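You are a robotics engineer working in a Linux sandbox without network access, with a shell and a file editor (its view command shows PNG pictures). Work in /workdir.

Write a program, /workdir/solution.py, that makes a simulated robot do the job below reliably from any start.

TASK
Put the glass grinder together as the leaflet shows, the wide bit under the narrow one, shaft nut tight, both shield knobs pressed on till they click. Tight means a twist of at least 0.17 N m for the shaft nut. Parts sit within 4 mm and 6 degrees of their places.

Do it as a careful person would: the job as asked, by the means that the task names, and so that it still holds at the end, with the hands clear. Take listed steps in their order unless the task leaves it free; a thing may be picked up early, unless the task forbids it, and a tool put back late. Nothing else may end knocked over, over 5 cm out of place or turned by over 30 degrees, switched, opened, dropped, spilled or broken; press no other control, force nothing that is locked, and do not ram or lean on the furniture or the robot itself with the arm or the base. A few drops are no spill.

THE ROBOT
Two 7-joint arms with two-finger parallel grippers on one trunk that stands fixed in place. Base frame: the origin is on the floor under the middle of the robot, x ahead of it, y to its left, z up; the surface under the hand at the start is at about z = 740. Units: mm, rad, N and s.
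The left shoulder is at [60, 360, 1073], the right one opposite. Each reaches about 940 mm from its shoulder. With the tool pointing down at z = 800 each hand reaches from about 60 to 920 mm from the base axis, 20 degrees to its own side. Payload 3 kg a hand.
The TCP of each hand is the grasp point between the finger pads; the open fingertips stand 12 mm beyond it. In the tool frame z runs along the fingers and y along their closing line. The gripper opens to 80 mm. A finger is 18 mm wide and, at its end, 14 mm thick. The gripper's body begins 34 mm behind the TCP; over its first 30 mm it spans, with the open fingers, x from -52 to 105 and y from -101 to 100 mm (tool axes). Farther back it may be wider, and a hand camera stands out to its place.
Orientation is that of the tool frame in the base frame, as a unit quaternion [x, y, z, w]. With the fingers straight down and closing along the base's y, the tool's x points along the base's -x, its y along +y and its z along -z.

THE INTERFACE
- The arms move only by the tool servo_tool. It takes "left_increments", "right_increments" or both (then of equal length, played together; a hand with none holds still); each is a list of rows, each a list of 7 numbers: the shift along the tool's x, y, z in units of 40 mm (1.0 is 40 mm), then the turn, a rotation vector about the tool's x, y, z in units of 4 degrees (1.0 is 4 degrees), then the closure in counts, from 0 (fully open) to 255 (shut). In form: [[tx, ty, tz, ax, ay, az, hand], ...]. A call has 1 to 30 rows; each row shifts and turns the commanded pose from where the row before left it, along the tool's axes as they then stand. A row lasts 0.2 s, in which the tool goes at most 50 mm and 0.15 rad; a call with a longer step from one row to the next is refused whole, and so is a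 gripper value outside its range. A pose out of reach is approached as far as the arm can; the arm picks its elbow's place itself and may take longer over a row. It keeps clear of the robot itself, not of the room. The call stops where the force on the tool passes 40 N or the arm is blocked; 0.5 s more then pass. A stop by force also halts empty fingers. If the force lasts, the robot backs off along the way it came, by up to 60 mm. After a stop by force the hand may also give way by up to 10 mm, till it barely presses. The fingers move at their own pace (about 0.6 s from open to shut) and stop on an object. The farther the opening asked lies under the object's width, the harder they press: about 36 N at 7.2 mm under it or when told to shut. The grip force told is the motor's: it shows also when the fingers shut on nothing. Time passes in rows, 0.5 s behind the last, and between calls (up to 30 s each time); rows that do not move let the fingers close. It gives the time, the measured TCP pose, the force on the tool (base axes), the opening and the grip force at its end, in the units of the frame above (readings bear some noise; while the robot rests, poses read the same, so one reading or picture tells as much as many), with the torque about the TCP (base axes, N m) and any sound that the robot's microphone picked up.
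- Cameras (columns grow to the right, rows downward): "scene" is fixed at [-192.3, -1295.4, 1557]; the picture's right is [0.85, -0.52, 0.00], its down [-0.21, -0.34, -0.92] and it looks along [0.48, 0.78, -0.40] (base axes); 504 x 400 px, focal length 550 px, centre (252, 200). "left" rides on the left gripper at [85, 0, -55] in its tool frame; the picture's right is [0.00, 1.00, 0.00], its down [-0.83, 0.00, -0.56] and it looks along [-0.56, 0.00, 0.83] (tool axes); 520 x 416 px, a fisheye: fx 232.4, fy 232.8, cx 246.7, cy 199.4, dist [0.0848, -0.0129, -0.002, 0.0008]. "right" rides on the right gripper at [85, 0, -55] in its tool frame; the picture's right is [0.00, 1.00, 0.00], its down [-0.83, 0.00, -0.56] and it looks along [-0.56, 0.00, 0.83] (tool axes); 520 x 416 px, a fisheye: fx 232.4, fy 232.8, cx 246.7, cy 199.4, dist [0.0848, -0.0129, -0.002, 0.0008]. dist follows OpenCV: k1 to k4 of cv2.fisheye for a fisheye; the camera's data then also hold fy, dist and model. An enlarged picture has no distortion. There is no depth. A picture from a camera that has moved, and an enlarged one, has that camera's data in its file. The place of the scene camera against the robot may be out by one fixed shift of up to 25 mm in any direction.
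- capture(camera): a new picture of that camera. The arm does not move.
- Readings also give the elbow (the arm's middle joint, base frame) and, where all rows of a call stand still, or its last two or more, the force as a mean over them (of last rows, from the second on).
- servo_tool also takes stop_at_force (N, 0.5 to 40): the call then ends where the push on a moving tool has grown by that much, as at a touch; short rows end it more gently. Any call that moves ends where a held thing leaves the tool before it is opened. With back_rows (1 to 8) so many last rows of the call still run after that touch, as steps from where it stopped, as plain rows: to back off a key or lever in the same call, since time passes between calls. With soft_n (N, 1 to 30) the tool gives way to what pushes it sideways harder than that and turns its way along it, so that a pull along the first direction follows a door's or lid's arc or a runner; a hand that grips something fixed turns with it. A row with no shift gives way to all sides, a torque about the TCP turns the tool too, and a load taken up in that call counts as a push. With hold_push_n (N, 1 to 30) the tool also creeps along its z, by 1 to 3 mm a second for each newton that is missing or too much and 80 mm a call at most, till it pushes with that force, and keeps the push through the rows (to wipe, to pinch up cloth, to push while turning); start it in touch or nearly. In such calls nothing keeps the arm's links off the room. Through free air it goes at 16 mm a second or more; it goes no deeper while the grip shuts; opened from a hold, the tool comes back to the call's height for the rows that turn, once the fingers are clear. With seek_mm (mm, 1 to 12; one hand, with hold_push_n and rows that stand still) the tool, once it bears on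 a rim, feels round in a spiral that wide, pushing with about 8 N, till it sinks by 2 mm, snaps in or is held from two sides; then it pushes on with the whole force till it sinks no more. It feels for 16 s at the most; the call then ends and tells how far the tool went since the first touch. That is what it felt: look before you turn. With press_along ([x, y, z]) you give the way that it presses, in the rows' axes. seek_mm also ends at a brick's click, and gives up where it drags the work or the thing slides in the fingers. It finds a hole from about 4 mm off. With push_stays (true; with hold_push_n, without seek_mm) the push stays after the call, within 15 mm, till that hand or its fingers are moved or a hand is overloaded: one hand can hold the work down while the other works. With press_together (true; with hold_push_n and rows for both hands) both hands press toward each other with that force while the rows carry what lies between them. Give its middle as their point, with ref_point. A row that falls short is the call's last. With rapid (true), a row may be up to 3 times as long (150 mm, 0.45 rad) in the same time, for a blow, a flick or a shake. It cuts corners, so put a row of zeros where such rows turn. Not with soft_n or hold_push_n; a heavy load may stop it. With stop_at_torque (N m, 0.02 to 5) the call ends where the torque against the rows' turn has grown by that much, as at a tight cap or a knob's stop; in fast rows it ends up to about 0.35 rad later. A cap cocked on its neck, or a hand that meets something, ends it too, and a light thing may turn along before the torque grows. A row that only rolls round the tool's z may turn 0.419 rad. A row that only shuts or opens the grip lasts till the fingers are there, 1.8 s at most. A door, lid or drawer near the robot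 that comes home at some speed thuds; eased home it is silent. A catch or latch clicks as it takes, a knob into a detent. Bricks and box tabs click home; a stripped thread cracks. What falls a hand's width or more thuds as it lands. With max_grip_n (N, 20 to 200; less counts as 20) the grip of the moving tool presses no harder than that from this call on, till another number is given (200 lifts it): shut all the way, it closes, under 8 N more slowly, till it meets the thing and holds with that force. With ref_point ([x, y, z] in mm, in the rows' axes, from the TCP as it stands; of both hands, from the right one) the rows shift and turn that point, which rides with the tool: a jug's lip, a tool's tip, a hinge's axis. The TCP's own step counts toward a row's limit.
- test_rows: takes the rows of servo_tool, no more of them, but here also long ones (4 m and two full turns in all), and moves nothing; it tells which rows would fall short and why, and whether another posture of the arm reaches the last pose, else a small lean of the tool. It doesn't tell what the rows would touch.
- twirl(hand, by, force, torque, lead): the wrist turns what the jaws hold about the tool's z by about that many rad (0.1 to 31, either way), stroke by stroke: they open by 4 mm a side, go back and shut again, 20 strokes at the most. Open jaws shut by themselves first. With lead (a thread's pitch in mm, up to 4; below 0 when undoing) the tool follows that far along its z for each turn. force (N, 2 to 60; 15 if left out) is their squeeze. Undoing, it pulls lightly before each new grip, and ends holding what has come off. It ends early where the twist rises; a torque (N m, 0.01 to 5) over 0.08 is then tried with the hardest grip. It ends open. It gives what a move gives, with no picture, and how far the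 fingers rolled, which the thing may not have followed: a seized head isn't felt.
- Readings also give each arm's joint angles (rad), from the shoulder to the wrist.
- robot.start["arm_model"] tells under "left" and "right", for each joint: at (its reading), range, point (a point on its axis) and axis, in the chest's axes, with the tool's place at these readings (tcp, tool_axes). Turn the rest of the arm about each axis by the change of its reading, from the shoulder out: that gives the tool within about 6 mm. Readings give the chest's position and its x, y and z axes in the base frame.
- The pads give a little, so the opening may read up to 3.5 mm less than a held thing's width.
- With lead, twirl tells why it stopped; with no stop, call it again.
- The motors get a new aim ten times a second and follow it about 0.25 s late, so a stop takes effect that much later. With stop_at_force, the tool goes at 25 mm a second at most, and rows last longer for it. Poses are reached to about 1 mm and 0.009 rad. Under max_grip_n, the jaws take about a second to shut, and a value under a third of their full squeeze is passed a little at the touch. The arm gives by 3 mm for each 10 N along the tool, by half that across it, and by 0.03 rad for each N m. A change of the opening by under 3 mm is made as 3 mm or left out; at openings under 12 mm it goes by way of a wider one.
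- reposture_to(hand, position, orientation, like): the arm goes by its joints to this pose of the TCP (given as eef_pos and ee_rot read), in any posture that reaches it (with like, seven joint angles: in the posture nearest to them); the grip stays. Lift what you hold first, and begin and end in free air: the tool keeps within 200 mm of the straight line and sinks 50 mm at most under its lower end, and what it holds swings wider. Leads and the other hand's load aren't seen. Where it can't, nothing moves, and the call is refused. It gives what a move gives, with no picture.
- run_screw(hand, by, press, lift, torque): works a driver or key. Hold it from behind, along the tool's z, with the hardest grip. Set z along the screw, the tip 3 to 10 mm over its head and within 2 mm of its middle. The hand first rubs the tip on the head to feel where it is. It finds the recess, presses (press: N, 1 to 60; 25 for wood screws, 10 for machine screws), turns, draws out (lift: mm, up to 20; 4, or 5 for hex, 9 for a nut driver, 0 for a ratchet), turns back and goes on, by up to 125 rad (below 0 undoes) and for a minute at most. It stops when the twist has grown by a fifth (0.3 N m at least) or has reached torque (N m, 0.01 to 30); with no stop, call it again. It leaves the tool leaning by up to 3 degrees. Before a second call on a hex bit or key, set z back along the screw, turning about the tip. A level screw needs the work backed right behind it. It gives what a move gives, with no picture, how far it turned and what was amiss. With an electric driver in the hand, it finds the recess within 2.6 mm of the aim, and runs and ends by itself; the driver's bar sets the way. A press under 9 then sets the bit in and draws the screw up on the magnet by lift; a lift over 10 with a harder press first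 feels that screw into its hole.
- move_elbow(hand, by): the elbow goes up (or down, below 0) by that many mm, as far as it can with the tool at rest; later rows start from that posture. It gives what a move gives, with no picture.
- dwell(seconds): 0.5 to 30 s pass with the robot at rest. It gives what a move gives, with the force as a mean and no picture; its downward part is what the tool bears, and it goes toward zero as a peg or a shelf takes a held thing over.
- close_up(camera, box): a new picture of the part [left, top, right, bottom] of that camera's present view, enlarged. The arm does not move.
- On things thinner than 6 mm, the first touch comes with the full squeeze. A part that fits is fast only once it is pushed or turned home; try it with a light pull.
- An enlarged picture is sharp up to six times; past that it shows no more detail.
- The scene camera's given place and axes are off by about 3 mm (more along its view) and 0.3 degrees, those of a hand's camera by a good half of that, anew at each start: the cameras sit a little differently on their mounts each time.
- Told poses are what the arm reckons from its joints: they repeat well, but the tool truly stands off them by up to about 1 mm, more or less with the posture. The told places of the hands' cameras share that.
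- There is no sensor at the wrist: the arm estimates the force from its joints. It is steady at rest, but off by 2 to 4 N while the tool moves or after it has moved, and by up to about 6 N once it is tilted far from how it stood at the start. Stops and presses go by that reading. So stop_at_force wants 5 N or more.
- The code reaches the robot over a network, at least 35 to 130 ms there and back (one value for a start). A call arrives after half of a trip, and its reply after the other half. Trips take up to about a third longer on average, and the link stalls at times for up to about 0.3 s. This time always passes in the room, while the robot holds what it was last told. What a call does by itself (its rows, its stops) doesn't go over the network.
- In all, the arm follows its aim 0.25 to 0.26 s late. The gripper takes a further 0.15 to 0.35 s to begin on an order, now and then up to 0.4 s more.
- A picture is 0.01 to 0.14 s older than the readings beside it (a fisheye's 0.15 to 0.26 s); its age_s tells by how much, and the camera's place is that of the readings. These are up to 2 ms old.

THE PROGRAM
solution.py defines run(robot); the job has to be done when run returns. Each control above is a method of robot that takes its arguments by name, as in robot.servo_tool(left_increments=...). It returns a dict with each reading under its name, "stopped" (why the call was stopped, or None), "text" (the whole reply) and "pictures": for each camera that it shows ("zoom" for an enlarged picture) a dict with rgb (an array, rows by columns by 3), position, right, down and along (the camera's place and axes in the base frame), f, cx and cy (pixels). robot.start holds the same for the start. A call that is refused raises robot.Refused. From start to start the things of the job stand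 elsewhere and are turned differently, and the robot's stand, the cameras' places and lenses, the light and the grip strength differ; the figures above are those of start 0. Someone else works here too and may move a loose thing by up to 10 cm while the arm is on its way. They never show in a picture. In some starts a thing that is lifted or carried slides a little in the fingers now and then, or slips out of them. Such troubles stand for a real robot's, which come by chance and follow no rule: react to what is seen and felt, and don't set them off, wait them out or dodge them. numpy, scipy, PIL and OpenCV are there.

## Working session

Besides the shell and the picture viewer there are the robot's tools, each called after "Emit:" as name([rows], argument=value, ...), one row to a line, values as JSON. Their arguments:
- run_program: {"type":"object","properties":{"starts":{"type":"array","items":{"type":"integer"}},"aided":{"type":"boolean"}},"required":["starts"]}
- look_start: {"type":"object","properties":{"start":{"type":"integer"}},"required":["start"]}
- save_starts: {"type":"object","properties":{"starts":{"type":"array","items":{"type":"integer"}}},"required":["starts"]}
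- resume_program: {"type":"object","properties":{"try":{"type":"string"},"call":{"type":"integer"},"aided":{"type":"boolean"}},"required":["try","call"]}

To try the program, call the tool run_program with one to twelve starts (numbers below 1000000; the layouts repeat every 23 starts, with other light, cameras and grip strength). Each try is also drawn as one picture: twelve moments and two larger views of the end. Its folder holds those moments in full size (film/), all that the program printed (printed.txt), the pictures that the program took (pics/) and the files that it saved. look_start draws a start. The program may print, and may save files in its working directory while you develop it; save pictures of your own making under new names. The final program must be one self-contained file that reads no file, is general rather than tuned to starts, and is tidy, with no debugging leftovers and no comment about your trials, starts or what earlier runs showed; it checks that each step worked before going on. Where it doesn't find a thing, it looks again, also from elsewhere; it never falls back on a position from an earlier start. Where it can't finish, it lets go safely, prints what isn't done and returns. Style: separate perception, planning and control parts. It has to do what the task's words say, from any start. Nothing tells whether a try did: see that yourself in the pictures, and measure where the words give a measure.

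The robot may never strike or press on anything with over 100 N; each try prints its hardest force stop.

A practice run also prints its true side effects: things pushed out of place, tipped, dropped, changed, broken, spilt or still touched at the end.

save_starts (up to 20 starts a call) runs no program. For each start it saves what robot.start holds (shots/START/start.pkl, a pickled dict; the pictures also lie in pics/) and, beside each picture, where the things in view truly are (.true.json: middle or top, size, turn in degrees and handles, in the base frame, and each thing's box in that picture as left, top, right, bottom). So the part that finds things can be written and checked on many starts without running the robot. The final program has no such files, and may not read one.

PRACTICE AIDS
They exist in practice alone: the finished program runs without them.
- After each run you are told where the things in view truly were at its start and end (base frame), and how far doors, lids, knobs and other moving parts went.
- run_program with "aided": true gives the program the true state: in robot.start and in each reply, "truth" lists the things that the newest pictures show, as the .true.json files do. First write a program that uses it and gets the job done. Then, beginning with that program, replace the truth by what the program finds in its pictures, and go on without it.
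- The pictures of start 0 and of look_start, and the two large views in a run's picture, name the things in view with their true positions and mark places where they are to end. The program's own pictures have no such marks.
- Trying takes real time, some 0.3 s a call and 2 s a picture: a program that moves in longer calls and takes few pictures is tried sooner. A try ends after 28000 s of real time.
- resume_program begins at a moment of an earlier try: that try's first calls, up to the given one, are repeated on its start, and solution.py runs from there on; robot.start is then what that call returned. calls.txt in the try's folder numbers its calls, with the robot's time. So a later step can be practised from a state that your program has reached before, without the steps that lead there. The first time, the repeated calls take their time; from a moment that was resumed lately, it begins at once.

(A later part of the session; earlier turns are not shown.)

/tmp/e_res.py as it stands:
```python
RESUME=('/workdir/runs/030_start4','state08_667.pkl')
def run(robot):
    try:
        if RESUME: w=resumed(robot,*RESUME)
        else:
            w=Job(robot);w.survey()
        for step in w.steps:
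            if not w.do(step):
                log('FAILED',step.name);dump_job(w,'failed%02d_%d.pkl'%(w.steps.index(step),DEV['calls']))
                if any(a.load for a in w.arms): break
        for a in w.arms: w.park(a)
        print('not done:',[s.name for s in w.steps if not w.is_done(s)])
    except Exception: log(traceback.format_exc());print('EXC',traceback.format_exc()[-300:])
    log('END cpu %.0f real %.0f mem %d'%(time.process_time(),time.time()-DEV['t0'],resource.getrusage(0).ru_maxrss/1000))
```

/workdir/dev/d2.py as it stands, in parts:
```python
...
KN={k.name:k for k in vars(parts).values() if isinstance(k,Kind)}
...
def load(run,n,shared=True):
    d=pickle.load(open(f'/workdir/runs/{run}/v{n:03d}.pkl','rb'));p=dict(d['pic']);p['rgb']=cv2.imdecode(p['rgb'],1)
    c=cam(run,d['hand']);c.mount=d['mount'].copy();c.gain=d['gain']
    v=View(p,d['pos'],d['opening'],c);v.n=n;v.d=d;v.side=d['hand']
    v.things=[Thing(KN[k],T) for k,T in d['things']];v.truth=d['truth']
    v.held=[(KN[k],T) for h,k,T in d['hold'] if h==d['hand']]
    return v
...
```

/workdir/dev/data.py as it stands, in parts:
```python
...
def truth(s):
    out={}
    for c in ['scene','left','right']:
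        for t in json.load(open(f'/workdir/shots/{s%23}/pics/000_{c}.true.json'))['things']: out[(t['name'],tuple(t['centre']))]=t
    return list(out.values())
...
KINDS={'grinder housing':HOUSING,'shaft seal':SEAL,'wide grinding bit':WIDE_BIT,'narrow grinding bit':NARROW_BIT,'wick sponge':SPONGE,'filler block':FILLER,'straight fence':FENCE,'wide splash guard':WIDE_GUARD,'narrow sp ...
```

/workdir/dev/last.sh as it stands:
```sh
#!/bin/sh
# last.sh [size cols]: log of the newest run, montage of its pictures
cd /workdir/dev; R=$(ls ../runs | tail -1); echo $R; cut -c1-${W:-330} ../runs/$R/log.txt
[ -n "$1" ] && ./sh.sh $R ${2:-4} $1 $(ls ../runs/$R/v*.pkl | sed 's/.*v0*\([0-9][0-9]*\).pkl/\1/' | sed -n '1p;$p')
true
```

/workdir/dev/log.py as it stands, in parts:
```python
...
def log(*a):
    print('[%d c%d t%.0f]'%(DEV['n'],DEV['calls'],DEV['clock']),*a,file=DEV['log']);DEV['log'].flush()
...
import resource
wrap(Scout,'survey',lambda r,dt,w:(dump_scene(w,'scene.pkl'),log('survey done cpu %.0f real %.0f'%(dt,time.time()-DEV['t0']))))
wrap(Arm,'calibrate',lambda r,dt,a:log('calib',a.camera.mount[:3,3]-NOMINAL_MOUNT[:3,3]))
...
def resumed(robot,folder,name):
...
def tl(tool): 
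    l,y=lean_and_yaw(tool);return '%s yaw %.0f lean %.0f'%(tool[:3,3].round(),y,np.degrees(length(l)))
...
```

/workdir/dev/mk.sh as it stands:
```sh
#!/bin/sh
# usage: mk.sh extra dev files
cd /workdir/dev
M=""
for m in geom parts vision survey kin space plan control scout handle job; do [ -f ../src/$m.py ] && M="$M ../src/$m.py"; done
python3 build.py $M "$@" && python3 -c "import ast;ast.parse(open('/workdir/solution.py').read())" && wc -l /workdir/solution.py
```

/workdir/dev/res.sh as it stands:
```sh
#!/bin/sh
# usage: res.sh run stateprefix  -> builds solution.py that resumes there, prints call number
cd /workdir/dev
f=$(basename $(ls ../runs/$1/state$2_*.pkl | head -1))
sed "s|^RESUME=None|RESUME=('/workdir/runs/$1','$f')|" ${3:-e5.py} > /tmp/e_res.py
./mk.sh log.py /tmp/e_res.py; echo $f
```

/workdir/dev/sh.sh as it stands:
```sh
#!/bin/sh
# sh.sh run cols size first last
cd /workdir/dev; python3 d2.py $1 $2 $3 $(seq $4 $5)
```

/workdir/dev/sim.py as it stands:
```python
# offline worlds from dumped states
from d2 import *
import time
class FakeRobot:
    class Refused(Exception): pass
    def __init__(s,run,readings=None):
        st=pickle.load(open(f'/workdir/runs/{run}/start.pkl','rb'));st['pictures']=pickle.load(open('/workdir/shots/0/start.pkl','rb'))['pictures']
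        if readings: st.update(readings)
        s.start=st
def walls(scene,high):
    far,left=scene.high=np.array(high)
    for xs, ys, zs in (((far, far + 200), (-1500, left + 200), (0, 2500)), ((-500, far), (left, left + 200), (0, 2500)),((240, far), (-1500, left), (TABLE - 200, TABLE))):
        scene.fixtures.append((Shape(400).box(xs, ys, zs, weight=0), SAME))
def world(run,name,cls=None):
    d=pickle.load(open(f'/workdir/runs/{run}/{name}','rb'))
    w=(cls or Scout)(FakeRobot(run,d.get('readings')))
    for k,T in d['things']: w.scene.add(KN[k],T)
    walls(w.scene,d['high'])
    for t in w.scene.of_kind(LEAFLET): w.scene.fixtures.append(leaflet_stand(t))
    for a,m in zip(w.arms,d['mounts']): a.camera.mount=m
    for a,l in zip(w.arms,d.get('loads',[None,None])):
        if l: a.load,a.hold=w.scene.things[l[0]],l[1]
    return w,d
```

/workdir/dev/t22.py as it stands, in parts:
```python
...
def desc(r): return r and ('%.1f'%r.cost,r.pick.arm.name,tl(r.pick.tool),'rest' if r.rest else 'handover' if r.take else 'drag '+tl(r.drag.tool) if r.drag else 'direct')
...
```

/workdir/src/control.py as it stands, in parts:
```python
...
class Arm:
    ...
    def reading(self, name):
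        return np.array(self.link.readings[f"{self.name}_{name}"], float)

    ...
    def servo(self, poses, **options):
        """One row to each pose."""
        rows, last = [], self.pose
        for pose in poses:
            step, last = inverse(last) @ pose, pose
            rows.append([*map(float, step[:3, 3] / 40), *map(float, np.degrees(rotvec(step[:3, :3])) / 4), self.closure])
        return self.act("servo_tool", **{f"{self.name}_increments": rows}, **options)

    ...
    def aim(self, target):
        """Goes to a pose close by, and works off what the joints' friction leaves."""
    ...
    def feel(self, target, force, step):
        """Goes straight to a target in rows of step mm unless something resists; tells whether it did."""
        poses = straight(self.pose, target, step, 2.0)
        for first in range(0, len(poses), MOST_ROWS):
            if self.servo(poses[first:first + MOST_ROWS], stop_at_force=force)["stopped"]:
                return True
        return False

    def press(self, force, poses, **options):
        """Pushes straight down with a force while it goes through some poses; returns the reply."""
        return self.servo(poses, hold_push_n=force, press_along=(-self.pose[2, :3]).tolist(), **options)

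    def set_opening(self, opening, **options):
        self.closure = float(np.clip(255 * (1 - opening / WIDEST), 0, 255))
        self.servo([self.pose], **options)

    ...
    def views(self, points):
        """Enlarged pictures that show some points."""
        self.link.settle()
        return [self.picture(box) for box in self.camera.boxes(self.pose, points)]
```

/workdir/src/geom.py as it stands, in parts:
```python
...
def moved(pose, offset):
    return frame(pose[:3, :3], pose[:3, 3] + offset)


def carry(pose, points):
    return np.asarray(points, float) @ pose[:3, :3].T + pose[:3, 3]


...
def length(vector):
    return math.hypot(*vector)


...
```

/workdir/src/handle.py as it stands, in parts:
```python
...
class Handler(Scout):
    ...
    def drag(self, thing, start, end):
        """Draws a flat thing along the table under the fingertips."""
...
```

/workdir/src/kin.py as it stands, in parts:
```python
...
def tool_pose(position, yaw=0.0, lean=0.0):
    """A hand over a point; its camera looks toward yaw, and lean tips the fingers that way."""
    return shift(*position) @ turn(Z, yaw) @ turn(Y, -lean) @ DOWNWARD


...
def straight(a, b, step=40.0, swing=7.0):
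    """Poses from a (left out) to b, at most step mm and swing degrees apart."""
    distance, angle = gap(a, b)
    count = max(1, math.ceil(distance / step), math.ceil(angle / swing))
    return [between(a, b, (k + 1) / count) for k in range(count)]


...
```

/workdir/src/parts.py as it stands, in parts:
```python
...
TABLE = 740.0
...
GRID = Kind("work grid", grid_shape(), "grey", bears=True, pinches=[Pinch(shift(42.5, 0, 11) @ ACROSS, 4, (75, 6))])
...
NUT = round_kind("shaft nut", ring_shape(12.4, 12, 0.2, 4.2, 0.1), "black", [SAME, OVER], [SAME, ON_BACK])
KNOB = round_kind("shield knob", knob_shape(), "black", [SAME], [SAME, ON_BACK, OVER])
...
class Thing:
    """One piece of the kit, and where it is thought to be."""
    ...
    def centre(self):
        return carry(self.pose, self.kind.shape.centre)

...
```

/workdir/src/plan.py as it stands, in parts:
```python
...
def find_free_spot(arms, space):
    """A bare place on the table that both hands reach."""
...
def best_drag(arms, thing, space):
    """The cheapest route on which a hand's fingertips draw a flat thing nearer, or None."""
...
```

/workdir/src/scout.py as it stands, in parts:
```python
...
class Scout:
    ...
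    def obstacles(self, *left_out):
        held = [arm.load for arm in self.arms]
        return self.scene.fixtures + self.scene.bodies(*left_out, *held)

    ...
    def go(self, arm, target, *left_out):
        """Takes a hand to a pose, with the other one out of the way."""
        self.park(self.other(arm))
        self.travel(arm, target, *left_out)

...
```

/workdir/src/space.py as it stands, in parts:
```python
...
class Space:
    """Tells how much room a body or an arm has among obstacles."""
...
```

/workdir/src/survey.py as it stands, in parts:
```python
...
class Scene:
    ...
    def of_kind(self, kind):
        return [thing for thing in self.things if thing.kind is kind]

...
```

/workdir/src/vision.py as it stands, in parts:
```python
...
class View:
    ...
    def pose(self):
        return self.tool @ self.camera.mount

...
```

Emit:
run_program(starts=[0,1,2,3,5,6,7,8,9,10,11], aided=true)

```text
start 0: the program ran to its end; ended at 400 s after 244 calls; force stops 0; side effects: none; picture: runs/032_start0/film.png
truly, at the start (base frame, mm): grinder housing middle [665.0, 190.0, 815.0], turned -1.0 degrees; water tray middle [564.0, 450.0, 755.0], turned 41.0 degrees; work grid middle [765.0, 392.0, 748.0], turned 8.0 degrees; work grid middle [780.0, 605.0, 748.0], turned -29.0 degrees; shaft seal middle [400.0, 170.0, 744.0], turned -33.0 degrees; wide grinding bit middle [585.0, -269.0, 752.0], turned 155.0 degrees; narrow grinding bit middle [544.0, -246.0, 750.0], turned 91.0 degrees; wick sponge middle [805.0, -13.0, 761.0], turned -162.0 degrees; filler block middle [744.0, -119.0, 752.0], turned 79.0 degrees; straight fence middle [700.0, 13.0, 759.0], turned -161.0 degrees; wide splash guard middle [856.0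, -191.0, 794.0], turned 3.0 degrees; narrow splash guard middle [850.0, -101.0, 794.0], turned 3.0 degrees; shield post middle [673.0, -129.0, 818.0], turned -91.0 degrees; narrow splash guard middle [853.0, -146.0, 794.0], turned 3.0 degrees; shield post middle [672.0, -184.0, 818.0], turned -91.0 degrees; eye shield middle [563.0, 656.0, 750.0], turned -177.0 degrees
truly, at the end (base frame, mm): grinder housing middle [665.0, 190.0, 815.0], turned -1.0 degrees; water tray middle [564.0, 450.0, 755.0], turned 41.0 degrees; work grid middle [765.0, 392.0, 748.0], turned 8.0 degrees; work grid middle [780.0, 605.0, 748.0], turned -29.0 degrees; shaft seal middle [400.0, 170.0, 744.0], turned -33.0 degrees; wide grinding bit middle [585.0, -269.0, 752.0], turned 155.0 degrees; narrow grinding bit middle [544.0, -246.0, 750.0], turned 91.0 degrees; wick sponge middle [805.0, -13.0, 761.0], turned -162.0 degrees; filler block middle [744.0, -119.0, 752.0], turned 79.0 degrees; straight fence middle [700.0, 13.0, 759.0], turned -161.0 degrees; wide splash guard middle [856.0, -191.0, 794.0], turned 3.0 degrees; narrow splash guard middle [850.0, -101.0, 794.0], turned 3.0 degrees; shield post middle [673.0, -129.0, 818.0], turned -91.0 degrees; narrow splash guard middle [853.0, -146.0, 794.0], turned 3.0 degrees; shield post middle [672.0, -184.0, 818.0], turned -91.0 degrees; eye shield middle [563.0, 656.0, 750.0], turned -177.0 degrees

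start 1: the program ran to its end; ended at 416 s after 250 calls; force stops 0; side effects: none; picture: runs/032_start1/film.png
truly, at the start (base frame, mm): grinder housing middle [740.0, 141.0, 815.0], turned -90.0 degrees; water tray middle [561.0, 412.0, 755.0], turned -3.0 degrees; work grid middle [731.0, 362.0, 748.0], turned 11.0 degrees; work grid middle [896.0, 438.0, 748.0], turned -95.0 degrees; shaft seal middle [619.0, -94.0, 758.0], turned -54.0 degrees; wide grinding bit middle [834.0, -30.0, 752.0], turned 115.0 degrees; narrow grinding bit middle [638.0, -183.0, 764.0], turned 116.0 degrees; wick sponge middle [627.0, -286.0, 761.0], turned -43.0 degrees; filler block middle [558.0, -89.0, 752.0], turned -117.0 degrees; straight fence middle [720.0, -43.0, 768.0], turned 135.0 degrees; wide splash guard middle [887.0, -271.0, 794.0], turned 6.0 degrees; narrow splash guard middle [879.0, -181.0, 794.0], turned 6.0 degrees; shield post middle [730.0, -166.0, 818.0], turned -89.0 degrees; narrow splash guard middle [883.0, -226.0, 794.0], turned 6.0 degrees; shield post middle [730.0, -221.0, 818.0], turned -89.0 degrees; eye shield middle [780.0, 610.0, 750.0], turned -27.0 degrees
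truly, at the end (base frame, mm): grinder housing middle [740.0, 141.0, 815.0], turned -90.0 degrees; water tray middle [561.0, 412.0, 755.0], turned -3.0 degrees; work grid middle [731.0, 362.0, 748.0], turned 11.0 degrees; work grid middle [896.0, 438.0, 748.0], turned -95.0 degrees; shaft seal middle [619.0, -94.0, 758.0], turned -54.0 degrees; wide grinding bit middle [834.0, -30.0, 752.0], turned 115.0 degrees; narrow grinding bit middle [638.0, -183.0, 764.0], turned 116.0 degrees; wick sponge middle [627.0, -286.0, 761.0], turned -43.0 degrees; filler block middle [558.0, -89.0, 752.0], turned -117.0 degrees; straight fence middle [720.0, -43.0, 768.0], turned 135.0 degrees; wide splash guard middle [887.0, -271.0, 794.0], turned 6.0 degrees; narrow splash guard middle [879.0, -181.0, 794.0], turned 6.0 degrees; shield post middle [730.0, -166.0, 818.0], turned -89.0 degrees; narrow splash guard middle [883.0, -226.0, 794.0], turned 6.0 degrees; shield post middle [730.0, -221.0, 818.0], turned -89.0 degrees; eye shield middle [780.0, 610.0, 750.0], turned -27.0 degrees

start 2: the program ran to its end; ended at 432 s after 257 calls; force stops 0; side effects: none; picture: runs/032_start2/film.png
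truly, at the start (base frame, mm): grinder housing middle [649.0, 250.0, 815.0], turned -91.0 degrees; water tray middle [533.0, 495.0, 755.0], turned -26.0 degrees; work grid middle [717.0, 532.0, 748.0], turned 6.0 degrees; work grid middle [897.0, 616.0, 748.0], turned 120.0 degrees; shaft seal middle [800.0, 170.0, 744.0], turned -42.0 degrees; wide grinding bit middle [486.0, 219.0, 752.0], turned 160.0 degrees; narrow grinding bit middle [591.0, 96.0, 748.0], turned 4.0 degrees; wick sponge middle [486.0, -147.0, 761.0], turned 61.0 degrees; filler block middle [729.0, -166.0, 752.0], turned -36.0 degrees; straight fence middle [733.0, -209.0, 752.0], turned 179.0 degrees; wide splash guard middle [897.0, -128.0, 794.0], turned -4.0 degrees; narrow splash guard middle [903.0, -38.0, 794.0], turned -4.0 degrees; shield post middle [675.0, -80.0, 818.0], turned -90.0 degrees; narrow splash guard middle [900.0, -83.0, 794.0], turned -4.0 degrees; shield post middle [675.0, -135.0, 818.0], turned -90.0 degrees; eye shield middle [659.0, 722.0, 750.0], turned -29.0 degrees
truly, at the end (base frame, mm): grinder housing middle [649.0, 250.0, 815.0], turned -91.0 degrees; water tray middle [533.0, 495.0, 755.0], turned -26.0 degrees; work grid middle [717.0, 532.0, 748.0], turned 6.0 degrees; work grid middle [897.0, 616.0, 748.0], turned 120.0 degrees; wide grinding bit middle [486.0, 219.0, 752.0], turned 160.0 degrees; narrow grinding bit middle [591.0, 96.0, 748.0], turned 4.0 degrees; wick sponge middle [486.0, -147.0, 761.0], turned 61.0 degrees; filler block middle [729.0, -166.0, 752.0], turned -36.0 degrees; straight fence middle [733.0, -209.0, 752.0], turned 179.0 degrees; wide splash guard middle [897.0, -128.0, 794.0], turned -4.0 degrees; narrow splash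 guard middle [903.0, -38.0, 794.0], turned -4.0 degrees; shield post middle [675.0, -80.0, 818.0], turned -90.0 degrees; narrow splash guard middle [900.0, -83.0, 794.0], turned -4.0 degrees; shield post middle [675.0, -135.0, 818.0], turned -90.0 degrees; eye shield middle [659.0, 722.0, 750.0], turned -29.0 degrees; shaft nut middle [393.0, 107.0, 746.0], turned -42.0 degrees

start 3: the program ran to its end; ended at 313 s after 202 calls; force stops 0; side effects: none; picture: runs/032_start3/film.png
truly, at the start (base frame, mm): grinder housing middle [650.0, 253.0, 815.0], turned 15.0 degrees; water tray middle [606.0, 491.0, 755.0], turned -94.0 degrees; work grid middle [760.0, 515.0, 748.0], turned 0.0 degrees; work grid middle [906.0, 526.0, 748.0], turned -99.0 degrees; shaft seal middle [461.0, 313.0, 744.0], turned -72.0 degrees; wide grinding bit middle [540.0, 16.0, 766.0], turned -156.0 degrees; narrow grinding bit middle [724.0, 84.0, 748.0], turned 120.0 degrees; wick sponge middle [774.0, 43.0, 761.0], turned -129.0 degrees; filler block middle [587.0, 91.0, 748.0], turned -17.0 degrees; straight fence middle [552.0, -113.0, 766.0], turned -87.0 degrees; wide splash guard middle [921.0, -128.0, 794.0], turned 26.0 degrees; narrow splash guard middle [882.0, -47.0, 794.0], turned 26.0 degrees; shield post middle [675.0, -80.0, 818.0], turned -90.0 degrees; narrow splash guard middle [902.0, -87.0, 794.0], turned 26.0 degrees; shield post middle [675.0, -135.0, 818.0], turned -90.0 degrees; eye shield middle [572.0, 700.0, 750.0], turned 6.0 degrees
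truly, at the end (base frame, mm): grinder housing middle [650.0, 253.0, 815.0], turned 15.0 degrees; water tray middle [606.0, 491.0, 755.0], turned -94.0 degrees; work grid middle [760.0, 515.0, 748.0], turned 0.0 degrees; work grid middle [906.0, 526.0, 748.0], turned -99.0 degrees; shaft seal middle [461.0, 313.0, 744.0], turned -72.0 degrees; wide grinding bit middle [540.0, 16.0, 766.0], turned -156.0 degrees; narrow grinding bit middle [724.0, 84.0, 748.0], turned 120.0 degrees; wick sponge middle [774.0, 43.0, 761.0], turned -129.0 degrees; filler block middle [587.0, 91.0, 748.0], turned -17.0 degrees; straight fence middle [552.0, -113.0, 766.0], turned -87.0 degrees; wide splash guard middle [921.0, -128.0, 794.0], turned 26.0 degrees; narrow splash guard middle [882.0, -47.0, 794.0], turned 26.0 degrees; shield post middle [675.0, -80.0, 818.0], turned -90.0 degrees; narrow splash guard middle [902.0, -87.0, 794.0], turned 26.0 degrees; shield post middle [675.0, -135.0, 818.0], turned -90.0 degrees; eye shield middle [572.0, 700.0, 750.0], turned 6.0 degrees

start 5: the program ran to its end; ended at 362 s after 220 calls; force stops 0; side effects: none; picture: runs/032_start5/film.png
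truly, at the start (base frame, mm): grinder housing middle [695.0, 84.0, 815.0], turned 88.0 degrees; water tray middle [536.0, 354.0, 755.0], turned 152.0 degrees; work grid middle [731.0, 396.0, 748.0], turned -179.0 degrees; work grid middle [889.0, 374.0, 748.0], turned -111.0 degrees; shaft seal middle [466.0, 12.0, 744.0], turned 124.0 degrees; wide grinding bit middle [436.0, -113.0, 752.0], turned -100.0 degrees; narrow grinding bit middle [728.0, -135.0, 750.0], turned -131.0 degrees; wick sponge middle [682.0, -363.0, 761.0], turned -110.0 degrees; filler block middle [918.0, -209.0, 752.0], turned -28.0 degrees; straight fence middle [490.0, -279.0, 766.0], turned 153.0 degrees; wide splash guard middle [820.0, -306.0, 794.0], turned 1.0 degrees; narrow splash guard middle [818.0, -216.0, 794.0], turned 1.0 degrees; shield post middle [596.0, -249.0, 818.0], turned -100.0 degrees; narrow splash guard middle [819.0, -261.0, 794.0], turned 1.0 degrees; shield post middle [587.0, -303.0, 818.0], turned -100.0 degrees; eye shield middle [600.0, 603.0, 750.0], turned -173.0 degrees
truly, at the end (base frame, mm): grinder housing middle [695.0, 84.0, 815.0], turned 88.0 degrees; water tray middle [536.0, 354.0, 755.0], turned 152.0 degrees; work grid middle [731.0, 396.0, 748.0], turned -179.0 degrees; work grid middle [889.0, 374.0, 748.0], turned -111.0 degrees; shaft seal middle [466.0, 12.0, 744.0], turned 124.0 degrees; wide grinding bit middle [436.0, -113.0, 752.0], turned -100.0 degrees; narrow grinding bit middle [728.0, -135.0, 750.0], turned -131.0 degrees; wick sponge middle [682.0, -363.0, 761.0], turned -110.0 degrees; filler block middle [918.0, -209.0, 752.0], turned -28.0 degrees; straight fence middle [490.0, -279.0, 766.0], turned 153.0 degrees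; wide splash guard middle [820.0, -306.0, 794.0], turned 1.0 degrees; narrow splash guard middle [818.0, -216.0, 794.0], turned 1.0 degrees; shield post middle [596.0, -249.0, 818.0], turned -100.0 degrees; narrow splash guard middle [819.0, -261.0, 794.0], turned 1.0 degrees; shield post middle [587.0, -303.0, 818.0], turned -100.0 degrees; eye shield middle [600.0, 603.0, 750.0], turned -173.0 degrees

start 6: the program ran to its end; ended at 355 s after 221 calls; force stops 0; side effects: none; picture: runs/032_start6/film.png
truly, at the start (base frame, mm): grinder housing middle [538.0, 176.0, 815.0], turned -172.0 degrees; water tray middle [538.0, 458.0, 755.0], turned -73.0 degrees; work grid middle [720.0, 506.0, 748.0], turned -16.0 degrees; work grid middle [920.0, 519.0, 748.0], turned -67.0 degrees; shaft seal middle [638.0, -16.0, 758.0], turned -125.0 degrees; wide grinding bit middle [480.0, 14.0, 752.0], turned -123.0 degrees; narrow grinding bit middle [692.0, -88.0, 764.0], turned -85.0 degrees; wick sponge middle [503.0, -43.0, 761.0], turned -24.0 degrees; filler block middle [867.0, -238.0, 752.0], turned 9.0 degrees; straight fence middle [539.0, -228.0, 746.0], turned 116.0 degrees; wide splash guard middle [842.0, -184.0, 794.0], turned 0.0 degrees; narrow splash guard middle [843.0, -94.0, 794.0], turned 0.0 degrees; shield post middle [682.0, -122.0, 818.0], turned -89.0 degrees; narrow splash guard middle [843.0, -139.0, 794.0], turned 0.0 degrees; shield post middle [683.0, -177.0, 818.0], turned -89.0 degrees; eye shield middle [621.0, 683.0, 750.0], turned 169.0 degrees
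truly, at the end (base frame, mm): grinder housing middle [538.0, 176.0, 815.0], turned -172.0 degrees; water tray middle [538.0, 458.0, 755.0], turned -73.0 degrees; work grid middle [720.0, 506.0, 748.0], turned -16.0 degrees; work grid middle [920.0, 519.0, 748.0], turned -67.0 degrees; shaft seal middle [638.0, -16.0, 758.0], turned -125.0 degrees; wide grinding bit middle [480.0, 14.0, 752.0], turned -123.0 degrees; narrow grinding bit middle [692.0, -88.0, 764.0], turned -85.0 degrees; wick sponge middle [503.0, -43.0, 761.0], turned -24.0 degrees; filler block middle [867.0, -238.0, 752.0], turned 9.0 degrees; straight fence middle [539.0, -228.0, 746.0], turned 116.0 degrees; wide splash guard middle [842.0, -184.0, 794.0], turned 0.0 degrees; narrow splash guard middle [843.0, -94.0, 794.0], turned 0.0 degrees; shield post middle [682.0, -122.0, 818.0], turned -89.0 degrees; narrow splash guard middle [843.0, -139.0, 794.0], turned 0.0 degrees; shield post middle [683.0, -177.0, 818.0], turned -89.0 degrees; eye shield middle [621.0, 683.0, 750.0], turned 169.0 degrees

start 7: the program ran to its end; ended at 314 s after 213 calls; force stops 0; side effects: none; picture: runs/032_start7/film.png
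truly, at the start (base frame, mm): grinder housing middle [697.0, 212.0, 815.0], turned -179.0 degrees; water tray middle [591.0, 430.0, 755.0], turned -98.0 degrees; work grid middle [769.0, 409.0, 748.0], turned -8.0 degrees; work grid middle [929.0, 467.0, 748.0], turned 96.0 degrees; shaft seal middle [507.0, -109.0, 758.0], turned 1.0 degrees; wide grinding bit middle [477.0, -180.0, 752.0], turned 90.0 degrees; narrow grinding bit middle [811.0, -25.0, 750.0], turned 150.0 degrees; wick sponge middle [476.0, -54.0, 748.0], turned 91.0 degrees; filler block middle [532.0, 207.0, 752.0], turned 167.0 degrees; straight fence middle [519.0, 63.0, 752.0], turned -164.0 degrees; wide splash guard middle [792.0, -207.0, 794.0], turned 4.0 degrees; narrow splash guard middle [785.0, -117.0, 794.0], turned 4.0 degrees; shield post middle [653.0, -130.0, 818.0], turned -89.0 degrees; narrow splash guard middle [788.0, -162.0, 794.0], turned 4.0 degrees; shield post middle [654.0, -185.0, 818.0], turned -89.0 degrees; eye shield middle [703.0, 665.0, 750.0], turned -136.0 degrees
truly, at the end (base frame, mm): grinder housing middle [697.0, 212.0, 815.0], turned -179.0 degrees; water tray middle [591.0, 430.0, 755.0], turned -98.0 degrees; work grid middle [769.0, 409.0, 748.0], turned -8.0 degrees; work grid middle [929.0, 467.0, 748.0], turned 96.0 degrees; shaft seal middle [507.0, -109.0, 758.0], turned 1.0 degrees; wide grinding bit middle [477.0, -180.0, 752.0], turned 90.0 degrees; narrow grinding bit middle [811.0, -25.0, 750.0], turned 150.0 degrees; wick sponge middle [476.0, -54.0, 748.0], turned 91.0 degrees; filler block middle [532.0, 207.0, 752.0], turned 167.0 degrees; straight fence middle [519.0, 63.0, 752.0], turned -164.0 degrees; wide splash guard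 middle [792.0, -207.0, 794.0], turned 4.0 degrees; narrow splash guard middle [785.0, -117.0, 794.0], turned 4.0 degrees; shield post middle [653.0, -130.0, 818.0], turned -89.0 degrees; narrow splash guard middle [788.0, -162.0, 794.0], turned 4.0 degrees; shield post middle [654.0, -185.0, 818.0], turned -89.0 degrees; eye shield middle [703.0, 665.0, 750.0], turned -136.0 degrees

start 8: the program ran to its end; ended at 303 s after 201 calls; force stops 0; side effects: none; picture: runs/032_start8/film.png
truly, at the start (base frame, mm): grinder housing middle [655.0, 130.0, 815.0], turned -90.0 degrees; water tray middle [577.0, 372.0, 755.0], turned -164.0 degrees; work grid middle [770.0, 437.0, 748.0], turned 7.0 degrees; work grid middle [927.0, 453.0, 748.0], turned -63.0 degrees; shaft seal middle [715.0, -7.0, 744.0], turned -55.0 degrees; wide grinding bit middle [785.0, 40.0, 752.0], turned 15.0 degrees; narrow grinding bit middle [489.0, -270.0, 750.0], turned 151.0 degrees; wick sponge middle [553.0, -5.0, 752.0], turned -175.0 degrees; filler block middle [549.0, -288.0, 748.0], turned 31.0 degrees; straight fence middle [614.0, -321.0, 752.0], turned 155.0 degrees; wide splash guard middle [824.0, -266.0, 794.0], turned -12.0 degrees; narrow splash guard middle [843.0, -178.0, 794.0], turned -12.0 degrees; shield post middle [675.0, -180.0, 818.0], turned -90.0 degrees; narrow splash guard middle [834.0, -222.0, 794.0], turned -12.0 degrees; shield post middle [675.0, -235.0, 818.0], turned -90.0 degrees; eye shield middle [639.0, 602.0, 750.0], turned -1.0 degrees
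truly, at the end (base frame, mm): grinder housing middle [655.0, 130.0, 815.0], turned -90.0 degrees; water tray middle [577.0, 372.0, 755.0], turned -164.0 degrees; work grid middle [770.0, 437.0, 748.0], turned 7.0 degrees; work grid middle [927.0, 453.0, 748.0], turned -63.0 degrees; shaft seal middle [715.0, -7.0, 744.0], turned -55.0 degrees; wide grinding bit middle [785.0, 40.0, 752.0], turned 15.0 degrees; narrow grinding bit middle [489.0, -270.0, 750.0], turned 151.0 degrees; wick sponge middle [553.0, -5.0, 752.0], turned -175.0 degrees; filler block middle [549.0, -288.0, 748.0], turned 31.0 degrees; straight fence middle [614.0, -321.0, 752.0], turned 155.0 degrees; wide splash guard middle [824.0, -266.0, 794.0], turned -12.0 degrees; narrow splash guard middle [843.0, -178.0, 794.0], turned -12.0 degrees; shield post middle [675.0, -180.0, 818.0], turned -90.0 degrees; narrow splash guard middle [834.0, -222.0, 794.0], turned -12.0 degrees; shield post middle [675.0, -235.0, 818.0], turned -90.0 degrees; eye shield middle [639.0, 602.0, 750.0], turned -1.0 degrees

start 9: the program ran to its end; ended at 431 s after 256 calls; force stops 0; side effects: none; picture: runs/032_start9/film.png
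truly, at the start (base frame, mm): grinder housing middle [654.0, 295.0, 815.0], turned -90.0 degrees; water tray middle [544.0, 540.0, 755.0], turned -178.0 degrees; work grid middle [714.0, 560.0, 748.0], turned 14.0 degrees; work grid middle [892.0, 617.0, 748.0], turned -5.0 degrees; shaft seal middle [785.0, 248.0, 744.0], turned -106.0 degrees; wide grinding bit middle [533.0, -1.0, 766.0], turned -113.0 degrees; narrow grinding bit middle [796.0, 167.0, 750.0], turned -94.0 degrees; wick sponge middle [510.0, -141.0, 761.0], turned 31.0 degrees; filler block middle [518.0, 287.0, 752.0], turned 78.0 degrees; straight fence middle [498.0, 137.0, 760.0], turned -14.0 degrees; wide splash guard middle [848.0, -100.0, 794.0], turned 9.0 degrees; narrow splash guard middle [834.0, -11.0, 794.0], turned 9.0 degrees; shield post middle [636.0, 5.0, 818.0], turned -88.0 degrees; narrow splash guard middle [841.0, -55.0, 794.0], turned 9.0 degrees; shield post middle [638.0, -50.0, 818.0], turned -88.0 degrees; eye shield middle [673.0, 774.0, 750.0], turned 161.0 degrees
truly, at the end (base frame, mm): grinder housing middle [654.0, 295.0, 815.0], turned -90.0 degrees; water tray middle [544.0, 540.0, 755.0], turned -178.0 degrees; work grid middle [714.0, 560.0, 748.0], turned 14.0 degrees; work grid middle [892.0, 617.0, 748.0], turned -5.0 degrees; shaft seal middle [785.0, 248.0, 744.0], turned -106.0 degrees; wide grinding bit middle [533.0, -1.0, 766.0], turned -113.0 degrees; narrow grinding bit middle [796.0, 167.0, 750.0], turned -94.0 degrees; wick sponge middle [510.0, -141.0, 761.0], turned 31.0 degrees; filler block middle [518.0, 287.0, 752.0], turned 78.0 degrees; straight fence middle [498.0, 137.0, 760.0], turned -14.0 degrees; wide splash guard middle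 [848.0, -100.0, 794.0], turned 9.0 degrees; narrow splash guard middle [834.0, -11.0, 794.0], turned 9.0 degrees; shield post middle [636.0, 5.0, 818.0], turned -88.0 degrees; narrow splash guard middle [841.0, -55.0, 794.0], turned 9.0 degrees; shield post middle [638.0, -50.0, 818.0], turned -88.0 degrees; eye shield middle [673.0, 774.0, 750.0], turned 161.0 degrees

start 10: the program ran to its end; ended at 331 s after 212 calls; force stops 0; side effects: none; picture: runs/032_start10/film.png
truly, at the start (base frame, mm): grinder housing middle [676.0, 89.0, 815.0], turned -176.0 degrees; water tray middle [539.0, 293.0, 755.0], turned -177.0 degrees; work grid middle [755.0, 390.0, 748.0], turned 10.0 degrees; work grid middle [940.0, 475.0, 748.0], turned -149.0 degrees; shaft seal middle [615.0, -133.0, 758.0], turned -162.0 degrees; wide grinding bit middle [561.0, -318.0, 752.0], turned 8.0 degrees; narrow grinding bit middle [463.0, -37.0, 750.0], turned -44.0 degrees; wick sponge middle [528.0, -49.0, 761.0], turned -171.0 degrees; filler block middle [473.0, 127.0, 752.0], turned -6.0 degrees; straight fence middle [476.0, -144.0, 752.0], turned 48.0 degrees; wide splash guard middle [853.0, -244.0, 794.0], turned 6.0 degrees; narrow splash guard middle [844.0, -154.0, 794.0], turned 6.0 degrees; shield post middle [686.0, -205.0, 818.0], turned -90.0 degrees; narrow splash guard middle [849.0, -199.0, 794.0], turned 6.0 degrees; shield post middle [686.0, -260.0, 818.0], turned -90.0 degrees; eye shield middle [556.0, 556.0, 750.0], turned 128.0 degrees
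truly, at the end (base frame, mm): grinder housing middle [676.0, 89.0, 815.0], turned -176.0 degrees; water tray middle [539.0, 293.0, 755.0], turned -177.0 degrees; work grid middle [755.0, 390.0, 748.0], turned 10.0 degrees; work grid middle [940.0, 475.0, 748.0], turned -149.0 degrees; shaft seal middle [615.0, -133.0, 758.0], turned -162.0 degrees; wide grinding bit middle [561.0, -318.0, 752.0], turned 8.0 degrees; narrow grinding bit middle [463.0, -37.0, 750.0], turned -44.0 degrees; wick sponge middle [528.0, -49.0, 761.0], turned -171.0 degrees; filler block middle [473.0, 127.0, 752.0], turned -6.0 degrees; straight fence middle [476.0, -144.0, 752.0], turned 48.0 degrees; wide splash guard middle [853.0, -244.0, 794.0], turned 6.0 degrees; narrow splash guard middle [844.0, -154.0, 794.0], turned 6.0 degrees; shield post middle [686.0, -205.0, 818.0], turned -90.0 degrees; narrow splash guard middle [849.0, -199.0, 794.0], turned 6.0 degrees; shield post middle [686.0, -260.0, 818.0], turned -90.0 degrees; eye shield middle [556.0, 556.0, 750.0], turned 128.0 degrees

start 11: the program ran to its end; ended at 344 s after 216 calls; force stops 0; side effects: none; picture: runs/032_start11/film.png
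truly, at the start (base frame, mm): grinder housing middle [594.0, 211.0, 815.0], turned -10.0 degrees; water tray middle [562.0, 441.0, 755.0], turned -86.0 degrees; work grid middle [730.0, 465.0, 748.0], turned 5.0 degrees; work grid middle [922.0, 511.0, 748.0], turned -155.0 degrees; shaft seal middle [777.0, 99.0, 744.0], turned -1.0 degrees; wide grinding bit middle [734.0, -236.0, 752.0], turned 170.0 degrees; narrow grinding bit middle [693.0, -136.0, 750.0], turned -168.0 degrees; wick sponge middle [800.0, -20.0, 761.0], turned -3.0 degrees; filler block middle [818.0, -265.0, 752.0], turned -155.0 degrees; straight fence middle [451.0, -140.0, 746.0], turned -19.0 degrees; wide splash guard middle [851.0, -194.0, 794.0], turned 3.0 degrees; narrow splash guard middle [846.0, -104.0, 794.0], turned 3.0 degrees; shield post middle [654.0, -132.0, 818.0], turned -85.0 degrees; narrow splash guard middle [848.0, -149.0, 794.0], turned 3.0 degrees; shield post middle [659.0, -187.0, 818.0], turned -85.0 degrees; eye shield middle [658.0, 662.0, 750.0], turned -21.0 degrees
truly, at the end (base frame, mm): grinder housing middle [594.0, 211.0, 815.0], turned -10.0 degrees; water tray middle [562.0, 441.0, 755.0], turned -86.0 degrees; work grid middle [730.0, 465.0, 748.0], turned 5.0 degrees; work grid middle [922.0, 511.0, 748.0], turned -155.0 degrees; shaft seal middle [777.0, 99.0, 744.0], turned -1.0 degrees; wide grinding bit middle [734.0, -236.0, 752.0], turned 170.0 degrees; narrow grinding bit middle [693.0, -136.0, 750.0], turned -168.0 degrees; wick sponge middle [800.0, -20.0, 761.0], turned -3.0 degrees; filler block middle [818.0, -265.0, 752.0], turned -155.0 degrees; straight fence middle [451.0, -140.0, 746.0], turned -19.0 degrees; wide splash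 guard middle [851.0, -194.0, 794.0], turned 3.0 degrees; narrow splash guard middle [846.0, -104.0, 794.0], turned 3.0 degrees; shield post middle [654.0, -132.0, 818.0], turned -85.0 degrees; narrow splash guard middle [848.0, -149.0, 794.0], turned 3.0 degrees; shield post middle [659.0, -187.0, 818.0], turned -85.0 degrees; eye shield middle [658.0, 662.0, 750.0], turned -21.0 degrees
```

```bash
cd /workdir/dev && cat > chk.py <<'EOF'
from d2 import *
for run in sys.argv[1:]:
    run=os.path.basename(run);s=int(run.split('start')[1]);L=open(f'/workdir/runs/{run}/log.txt').read()
    try: d=pickle.load(open(f'/workdir/runs/{run}/scene.pkl','rb'))
    except Exception: print(run,'NO SCENE',L[-300:]);continue
    th=[Thing(KN[k],T) for k,T in d['things']];bad=[];errs=[]
    for t in truth(s):
        k=KINDS.get(t['name'])
        if k is None: continue
        c=[x for x in th if x.kind is k]
        e=min([x.centre-t['centre'] for x in c],key=length) if c else np.full(3,999)
        errs.append(e)
        if length(e)>2.5: bad.append('%s %s'%(k.name,e.round()))
    errs=np.array(errs);errs=errs[np.linalg.norm(errs,axis=1)<5]
    sc=[(l.split('examine ')[1].split(' [')[0].split()[-1],l.split('score ')[1][:4]) for l in L.split('\n') if 'examine' in l and 'survey done' not in L[:L.index(l)]]
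    print(run[4:],'mean',errs.mean(0).round(1),'sd',errs.std(0).round(1),bad,'nut/knobs',[sum(x.kind is k for x in th) for k in (NUT,KNOB)],'low',[a+b[1:] for a,b in sc if float(b)<0.6],'mish',L.count('MISHAP'),L.split('END')[-1].strip()[:40])
EOF
python3 chk.py ../runs/032_*; (python3 t22.py 032_start{0,1,2,3,5,6} &  python3 t22.py 032_start{7,8,9,10,11} 030_start4; wait) 2>&1 | sort | cut -c5-
```

```text
start0 mean [ 0.9 -0.2  0.8] sd [0.6 0.7 0.7] ['housing [ 2. -1. -1.]', 'work grid [2. 1. 2.]'] nut/knobs [1, 2] low ['tray.45', 'tray.04', 'tray.03', 'fence.56'] mish 0 cpu 18 real 228 mem 191
start1 mean [-0.4 -0.1  0. ] sd [0.4 0.5 0.9] [] nut/knobs [1, 2] low ['tray.57', 'tray.05', 'tray.03', 'shield.45', 'knob.12'] mish 0 cpu 17 real 231 mem 194
start10 mean [ 0.2 -0.3 -0. ] sd [0.6 0.4 0.6] [] nut/knobs [1, 2] low [] mish 0 cpu 11 real 187 mem 193
start11 mean [ 0.2 -0.3  0.4] sd [0.3 0.6 0.6] ['narrow bit [109. 116.  -5.]', 'narrow guard [ 1. -2.  1.]'] nut/knobs [1, 2] low [] mish 0 cpu 13 real 197 mem 192
start2 mean [0.2 0.8 0.5] sd [0.8 0.5 0.8] ['housing [ 2.  2. -0.]', 'water tray [999 999 999]', 'shield post [2. 1. 2.]', 'eye shield [999 999 999]'] nut/knobs [1, 2] low ['tray.38', 'tray.03', 'shield.22', 'shield.24', 'shield.13', 'grid.58', 'grid.17', 'grid.26'] mish 0 cpu 19 real 239 mem 192
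start3 mean [-0.9 -0.2  0. ] sd [0.5 0.7 0.6] [] nut/knobs [1, 2] low [] mish 0 cpu 11 real 177 mem 196
start5 mean [-0.  -0.4  0.3] sd [0.3 0.3 1. ] [] nut/knobs [1, 2] low ['tray.59', 'tray.10', 'tray.03'] mish 0 cpu 15 real 207 mem 192
start6 mean [-0.3  0.4  0.5] sd [0.3 0.4 0.6] [] nut/knobs [1, 2] low [] mish 0 cpu 12 real 200 mem 196
start7 mean [-0.1  0.   0.2] sd [0.4 0.3 0.6] [] nut/knobs [1, 2] low ['shield.47'] mish 0 cpu 13 real 185 mem 194
start8 mean [-0.   0.5 -0.1] sd [0.2 0.2 1.1] ['narrow guard [ 0.  1. -3.]'] nut/knobs [1, 2] low [] mish 0 cpu 11 real 182 mem 196
start9 mean [-0.   0.1  0.2] sd [0.3 0.3 0.6] ['eye shield [999 999 999]'] nut/knobs [1, 2] low ['tray.55', 'tray.07', 'tray.10', 'shield.33', 'shield.26', 'shield.18'] mish 0 cpu 20 real 248 mem 197
start4 tray:l1 seal:l1>regrip(8s) block:l1 sponge:l0 bit:l3 bit:l2(9s) nut:l1 grid:l1 grid:ld22>l1 fence:r1 guard:rh2 guard:rh2 guard:r1 post:l1 post:r1 shield:l0 knob:l1 knob:r2
start0 tray:l1 seal:l2>regrip(9s) block:rr10>lr6>l1(30s) sponge:lr6>l1(29s) bit:l2 bit:l1 nut:rr3>l1 grid:l2 grid:l2 fence:r2 guard:r3 guard:r1 guard:rh2 post:r1 post:l1 shield:l0 knob:r1 knob:l2
start1 tray:l1 seal:l1>regrip(14s) block:l2 sponge:r5 bit:NONE(6s) bit:l1 nut:l1 grid:l1 grid:l1 fence:r2 guard:rh2 guard:rh2 guard:r1 post:l1 post:r1 shield:l0 knob:l1 knob:r1
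start10 tray:l1 seal:l1>regrip(18s) block:rr2>l1 sponge:l1 bit:NONE bit:l1 nut:r1 grid:l2 grid:ld23>l2 fence:l1 guard:r0 guard:r2 guard:r1 post:l1 post:r1 shield:l0 knob:l1 knob:r1
start11 tray:l1 seal:l2>regrip(9s) block:r2 sponge:rr3>l0 bit:r2 bit:NONE nut:r1 grid:l1 grid:ld23>l1 fence:lh3 guard:r3 guard:r1 guard:r2 post:r1 post:l1 shield:l0 knob:r1 knob:l1
start2 water tray:MISSING seal:NONE>regrip(8s) block:rr5>l1(28s) sponge:l0 bit:l2 bit:NONE nut:l1 grid:l1 grid:l2 fence:r2 guard:r5 guard:rh3 guard:r4 post:l1 post:l1 eye shield:MISSING knob:l1(12s) knob:NONE(7s)
start3 tray:l1 seal:l2>regrip(9s) block:rr10>r4(27s) sponge:l0 bit:l2 bit:NONE nut:l2 grid:l2 grid:l2 fence:l1 guard:r3 guard:r2 guard:rh2 post:r1 post:l1 shield:l0 knob:l1 knob:l2
start5 tray:l1 seal:l1>regrip(8s) block:NONE sponge:r1 bit:NONE bit:r1 nut:rr5>l1 grid:l1 grid:l1 fence:l1 guard:r0 guard:r0 guard:r1 post:r1 post:l1 shield:l2 knob:r1 knob:l2
start6 tray:l1 seal:l1>regrip(19s) block:NONE(12s) sponge:l1 bit:l2 bit:l3(17s) nut:l2 grid:l2 grid:ld23>l2 fence:NONE guard:r0 guard:r1 guard:r1 post:l1 post:r1 shield:l1 knob:l1 knob:r1
start7 tray:l1 seal:l2>regrip(15s) block:rr2>l1(15s) sponge:r3 bit:l4 bit:r3 nut:rr4>l1 grid:l2 grid:l3 fence:l1 guard:r1 guard:rh2 guard:r0 post:l1 post:r1 shield:l0 knob:l2 knob:r2
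start8 tray:l1 seal:NONE>regrip(9s) block:rr10>r5(8s) sponge:NONE(47s) bit:NONE(12s) bit:r1 nut:rr4>l1 grid:l2 grid:ld23>l1 fence:r1 guard:r2 guard:r2 guard:r0 post:l1 post:r1 shield:l0 knob:l2 knob:l2
start9 tray:l1 seal:NONE>regrip(9s) block:l2 sponge:l0 bit:l2 bit:NONE(7s) nut:l2 grid:l1 grid:ld23>l2 fence:l1 guard:l4 guard:l2 guard:r1 post:l1 post:l1 eye shield:MISSING knob:l2 knob:l2
```

```bash
cd /workdir/dev && cat > e6.py <<'EOF'
RESUME=None
def run(robot):
    try:
        w=resumed(robot,*RESUME);arm=w.arms[0]
        spot=find_free_spot(w.arms,Space(w.obstacles()));log(spot)
        arm.set_opening(30)
        for lean in (0,-10,-20,-32,-45,15,0):
            t=tool_pose(spot+Z*22,0,lean) if lean>=0 else tool_pose(spot+Z*22,-180,lean)
            w.go(arm,moved(t,Z*30));arm.aim(t)
            arm.feel(moved(t,-Z*15),6,1.0);z0=arm.pose[2,3]-TABLE
            arm.press(6,[arm.pose]*8);z1=arm.pose[2,3]-TABLE;f=arm.reading('ft_force')
            log('TOUCH',lean,'z %.1f %.1f box %.1f'%(z0,z1,12*math.cos(math.radians(lean))+9*abs(math.sin(math.radians(lean)))),f,tl(arm.pose))
            arm.servo(straight(arm.pose,moved(arm.pose,Z*40),10))
        th=max(w.scene.of_kind(GRID),key=lambda t:t.centre[0])
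        r=best_drag(w.arms,th,Space(w.obstacles(th)));log(th.centre,tl(r.pick.tool),tl(r.drag.tool))
        try: w.drag(th,r.pick,r.drag)
        except Loss: pass
        arm.views(carry(th.pose,GRID.shape.corners));log(desc(GRID,th.pose))
    except Exception: log(traceback.format_exc())
EOF
./res.sh 032_start10 00 e6.py
```

```text
2627 /workdir/solution.py
state00_212.pkl
```

Emit:
resume_program(try="032_start10", call=212, aided=true)

```text
start 10: the program ran to its end; ended at 493 s after 97 calls; force stops 0; side effects: none; picture: runs/033_start10/film.png
truly, at the start (base frame, mm): grinder housing middle [676.0, 89.0, 815.0], turned -176.0 degrees; water tray middle [539.0, 293.0, 755.0], turned -177.0 degrees; work grid middle [755.0, 390.0, 748.0], turned 10.0 degrees; work grid middle [940.0, 475.0, 748.0], turned -149.0 degrees; shaft seal middle [615.0, -133.0, 758.0], turned -162.0 degrees; wide grinding bit middle [561.0, -318.0, 752.0], turned 8.0 degrees; narrow grinding bit middle [463.0, -37.0, 750.0], turned -44.0 degrees; wick sponge middle [528.0, -49.0, 761.0], turned -171.0 degrees; filler block middle [473.0, 127.0, 752.0], turned -6.0 degrees; straight fence middle [476.0, -144.0, 752.0], turned 48.0 degrees; wide splash guard middle [853.0, -244.0, 794.0], turned 6.0 degrees; narrow splash guard middle [844.0, -154.0, 794.0], turned 6.0 degrees; shield post middle [686.0, -205.0, 818.0], turned -90.0 degrees; narrow splash guard middle [849.0, -199.0, 794.0], turned 6.0 degrees; shield post middle [686.0, -260.0, 818.0], turned -90.0 degrees; eye shield middle [556.0, 556.0, 750.0], turned 128.0 degrees
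truly, at the end (base frame, mm): grinder housing middle [676.0, 89.0, 815.0], turned -176.0 degrees; water tray middle [539.0, 293.0, 755.0], turned -177.0 degrees; work grid middle [755.0, 390.0, 748.0], turned 10.0 degrees; work grid middle [828.0, 549.0, 748.0], turned -149.0 degrees; shaft seal middle [615.0, -133.0, 758.0], turned -162.0 degrees; wide grinding bit middle [561.0, -318.0, 752.0], turned 8.0 degrees; narrow grinding bit middle [463.0, -37.0, 750.0], turned -44.0 degrees; wick sponge middle [528.0, -49.0, 761.0], turned -171.0 degrees; filler block middle [473.0, 127.0, 752.0], turned -6.0 degrees; straight fence middle [476.0, -144.0, 752.0], turned 48.0 degrees; wide splash guard middle [853.0, -244.0, 794.0], turned 6.0 degrees; narrow splash guard middle [844.0, -154.0, 794.0], turned 6.0 degrees; shield post middle [686.0, -205.0, 818.0], turned -90.0 degrees; narrow splash guard middle [849.0, -199.0, 794.0], turned 6.0 degrees; shield post middle [686.0, -260.0, 818.0], turned -90.0 degrees; eye shield middle [556.0, 556.0, 750.0], turned 128.0 degrees
```

```bash
cd /workdir/dev && W=230 ./last.sh | grep -v "stop_at_force\|press_along.*w 30"
```

```text
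033_start10
[60 c212 t0] [380.  50. 740.]
[60 c227 t355]    servo_tool left {'hold_push_n': 6, 'press_along': [-0.002023947377368189, -0.007993792161403807, 0.9999660008839772]} [380.4, 49.6, 752.4] F [0.1, 2.4, 6.6] w 29.7 0.1 
[60 c227 t355] TOUCH 0 z 12.6 12.4 box 12.0 [0.1 2.4 6.6] [380.  50. 752.] yaw -0 lean 0
[60 c240 t379]    servo_tool left {'hold_push_n': 6, 'press_along': [-0.17337760495084467, 0.0018187511442225642, 0.9848537445965184]} [379.8, 49.9, 753.7] F [3.6, 0.9, 6.1] w 29.7 0.2 
[60 c240 t379] TOUCH -10 z 13.7 13.7 box 13.4 [3.6 0.9 6.1] [380.  50. 754.] yaw -180 lean 10
[60 c251 t394] TOUCH -20 z 14.6 14.6 box 14.4 [3.7 1.8 8.6] [381.  50. 755.] yaw 180 lean 20
[60 c259 t406] TOUCH -32 z 15.3 15.3 box 14.9 [-0.3  1.7  6.1] [380.  50. 755.] yaw 180 lean 32
[60 c270 t421]    servo_tool left {'hold_push_n': 6, 'press_along': [-0.706143838706354, 0.0012083419607748995, 0.7080673830694086]} [379.3, 50.0, 754.9] F [2.8, 1.4, 7.0] w 29.7 0.0 
[60 c270 t421] TOUCH -45 z 15.0 14.9 box 14.8 [2.8 1.4 7. ] [379.  50. 755.] yaw 180 lean 45
[60 c284 t447]    servo_tool left {'hold_push_n': 6, 'press_along': [0.25984043937216533, -0.0017213013037856617, 0.9656500314237562]} [380.1, 49.6, 754.5] F [2.3, 1.4, 6.8] w 29.7 0.0 
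[60 c284 t447] TOUCH 15 z 14.5 14.5 box 13.9 [2.3 1.4 6.8] [380.  50. 754.] yaw 0 lean 15
[60 c296 t466] TOUCH 0 z 12.4 12.4 box 12.0 [0.5 1.5 4.9] [380.  50. 752.] yaw 0 lean 0
[60 c297 t467] [939.91 474.73 748.79] [900. 487. 764.] yaw -149 lean 36 [786. 560. 764.] yaw -149 lean 36
[61 c303 t480]    refit work grid [940.3 474.8 749.6] yaw -149.1 tilt 0.3 err [ 0.3 -0.2  1.6] tr(yaw -149.0 tilt 0) d [ 0.4  0.   0.8 -0.   0.3 -0.1] s 0.91 [60]
[61 c306 t490]    servo_tool left {'hold_push_n': 10.0, 'press_along': [-0.5781066824444797, -0.007558533584416799, 0.8159261806579627]} [787.3, 560.9, 760.1] F [3.2, 0.4, 10.0] w 24.8 0.0 
[61 c307 t492] MISHAP the work grid is not measured where it has been dragged
[62 c309 t493] work grid [827.5 548.7 749.6] yaw -149.1 tilt 0.3 err [-0.5 -0.3  1.6] tr(yaw -149.0 tilt 0)
```

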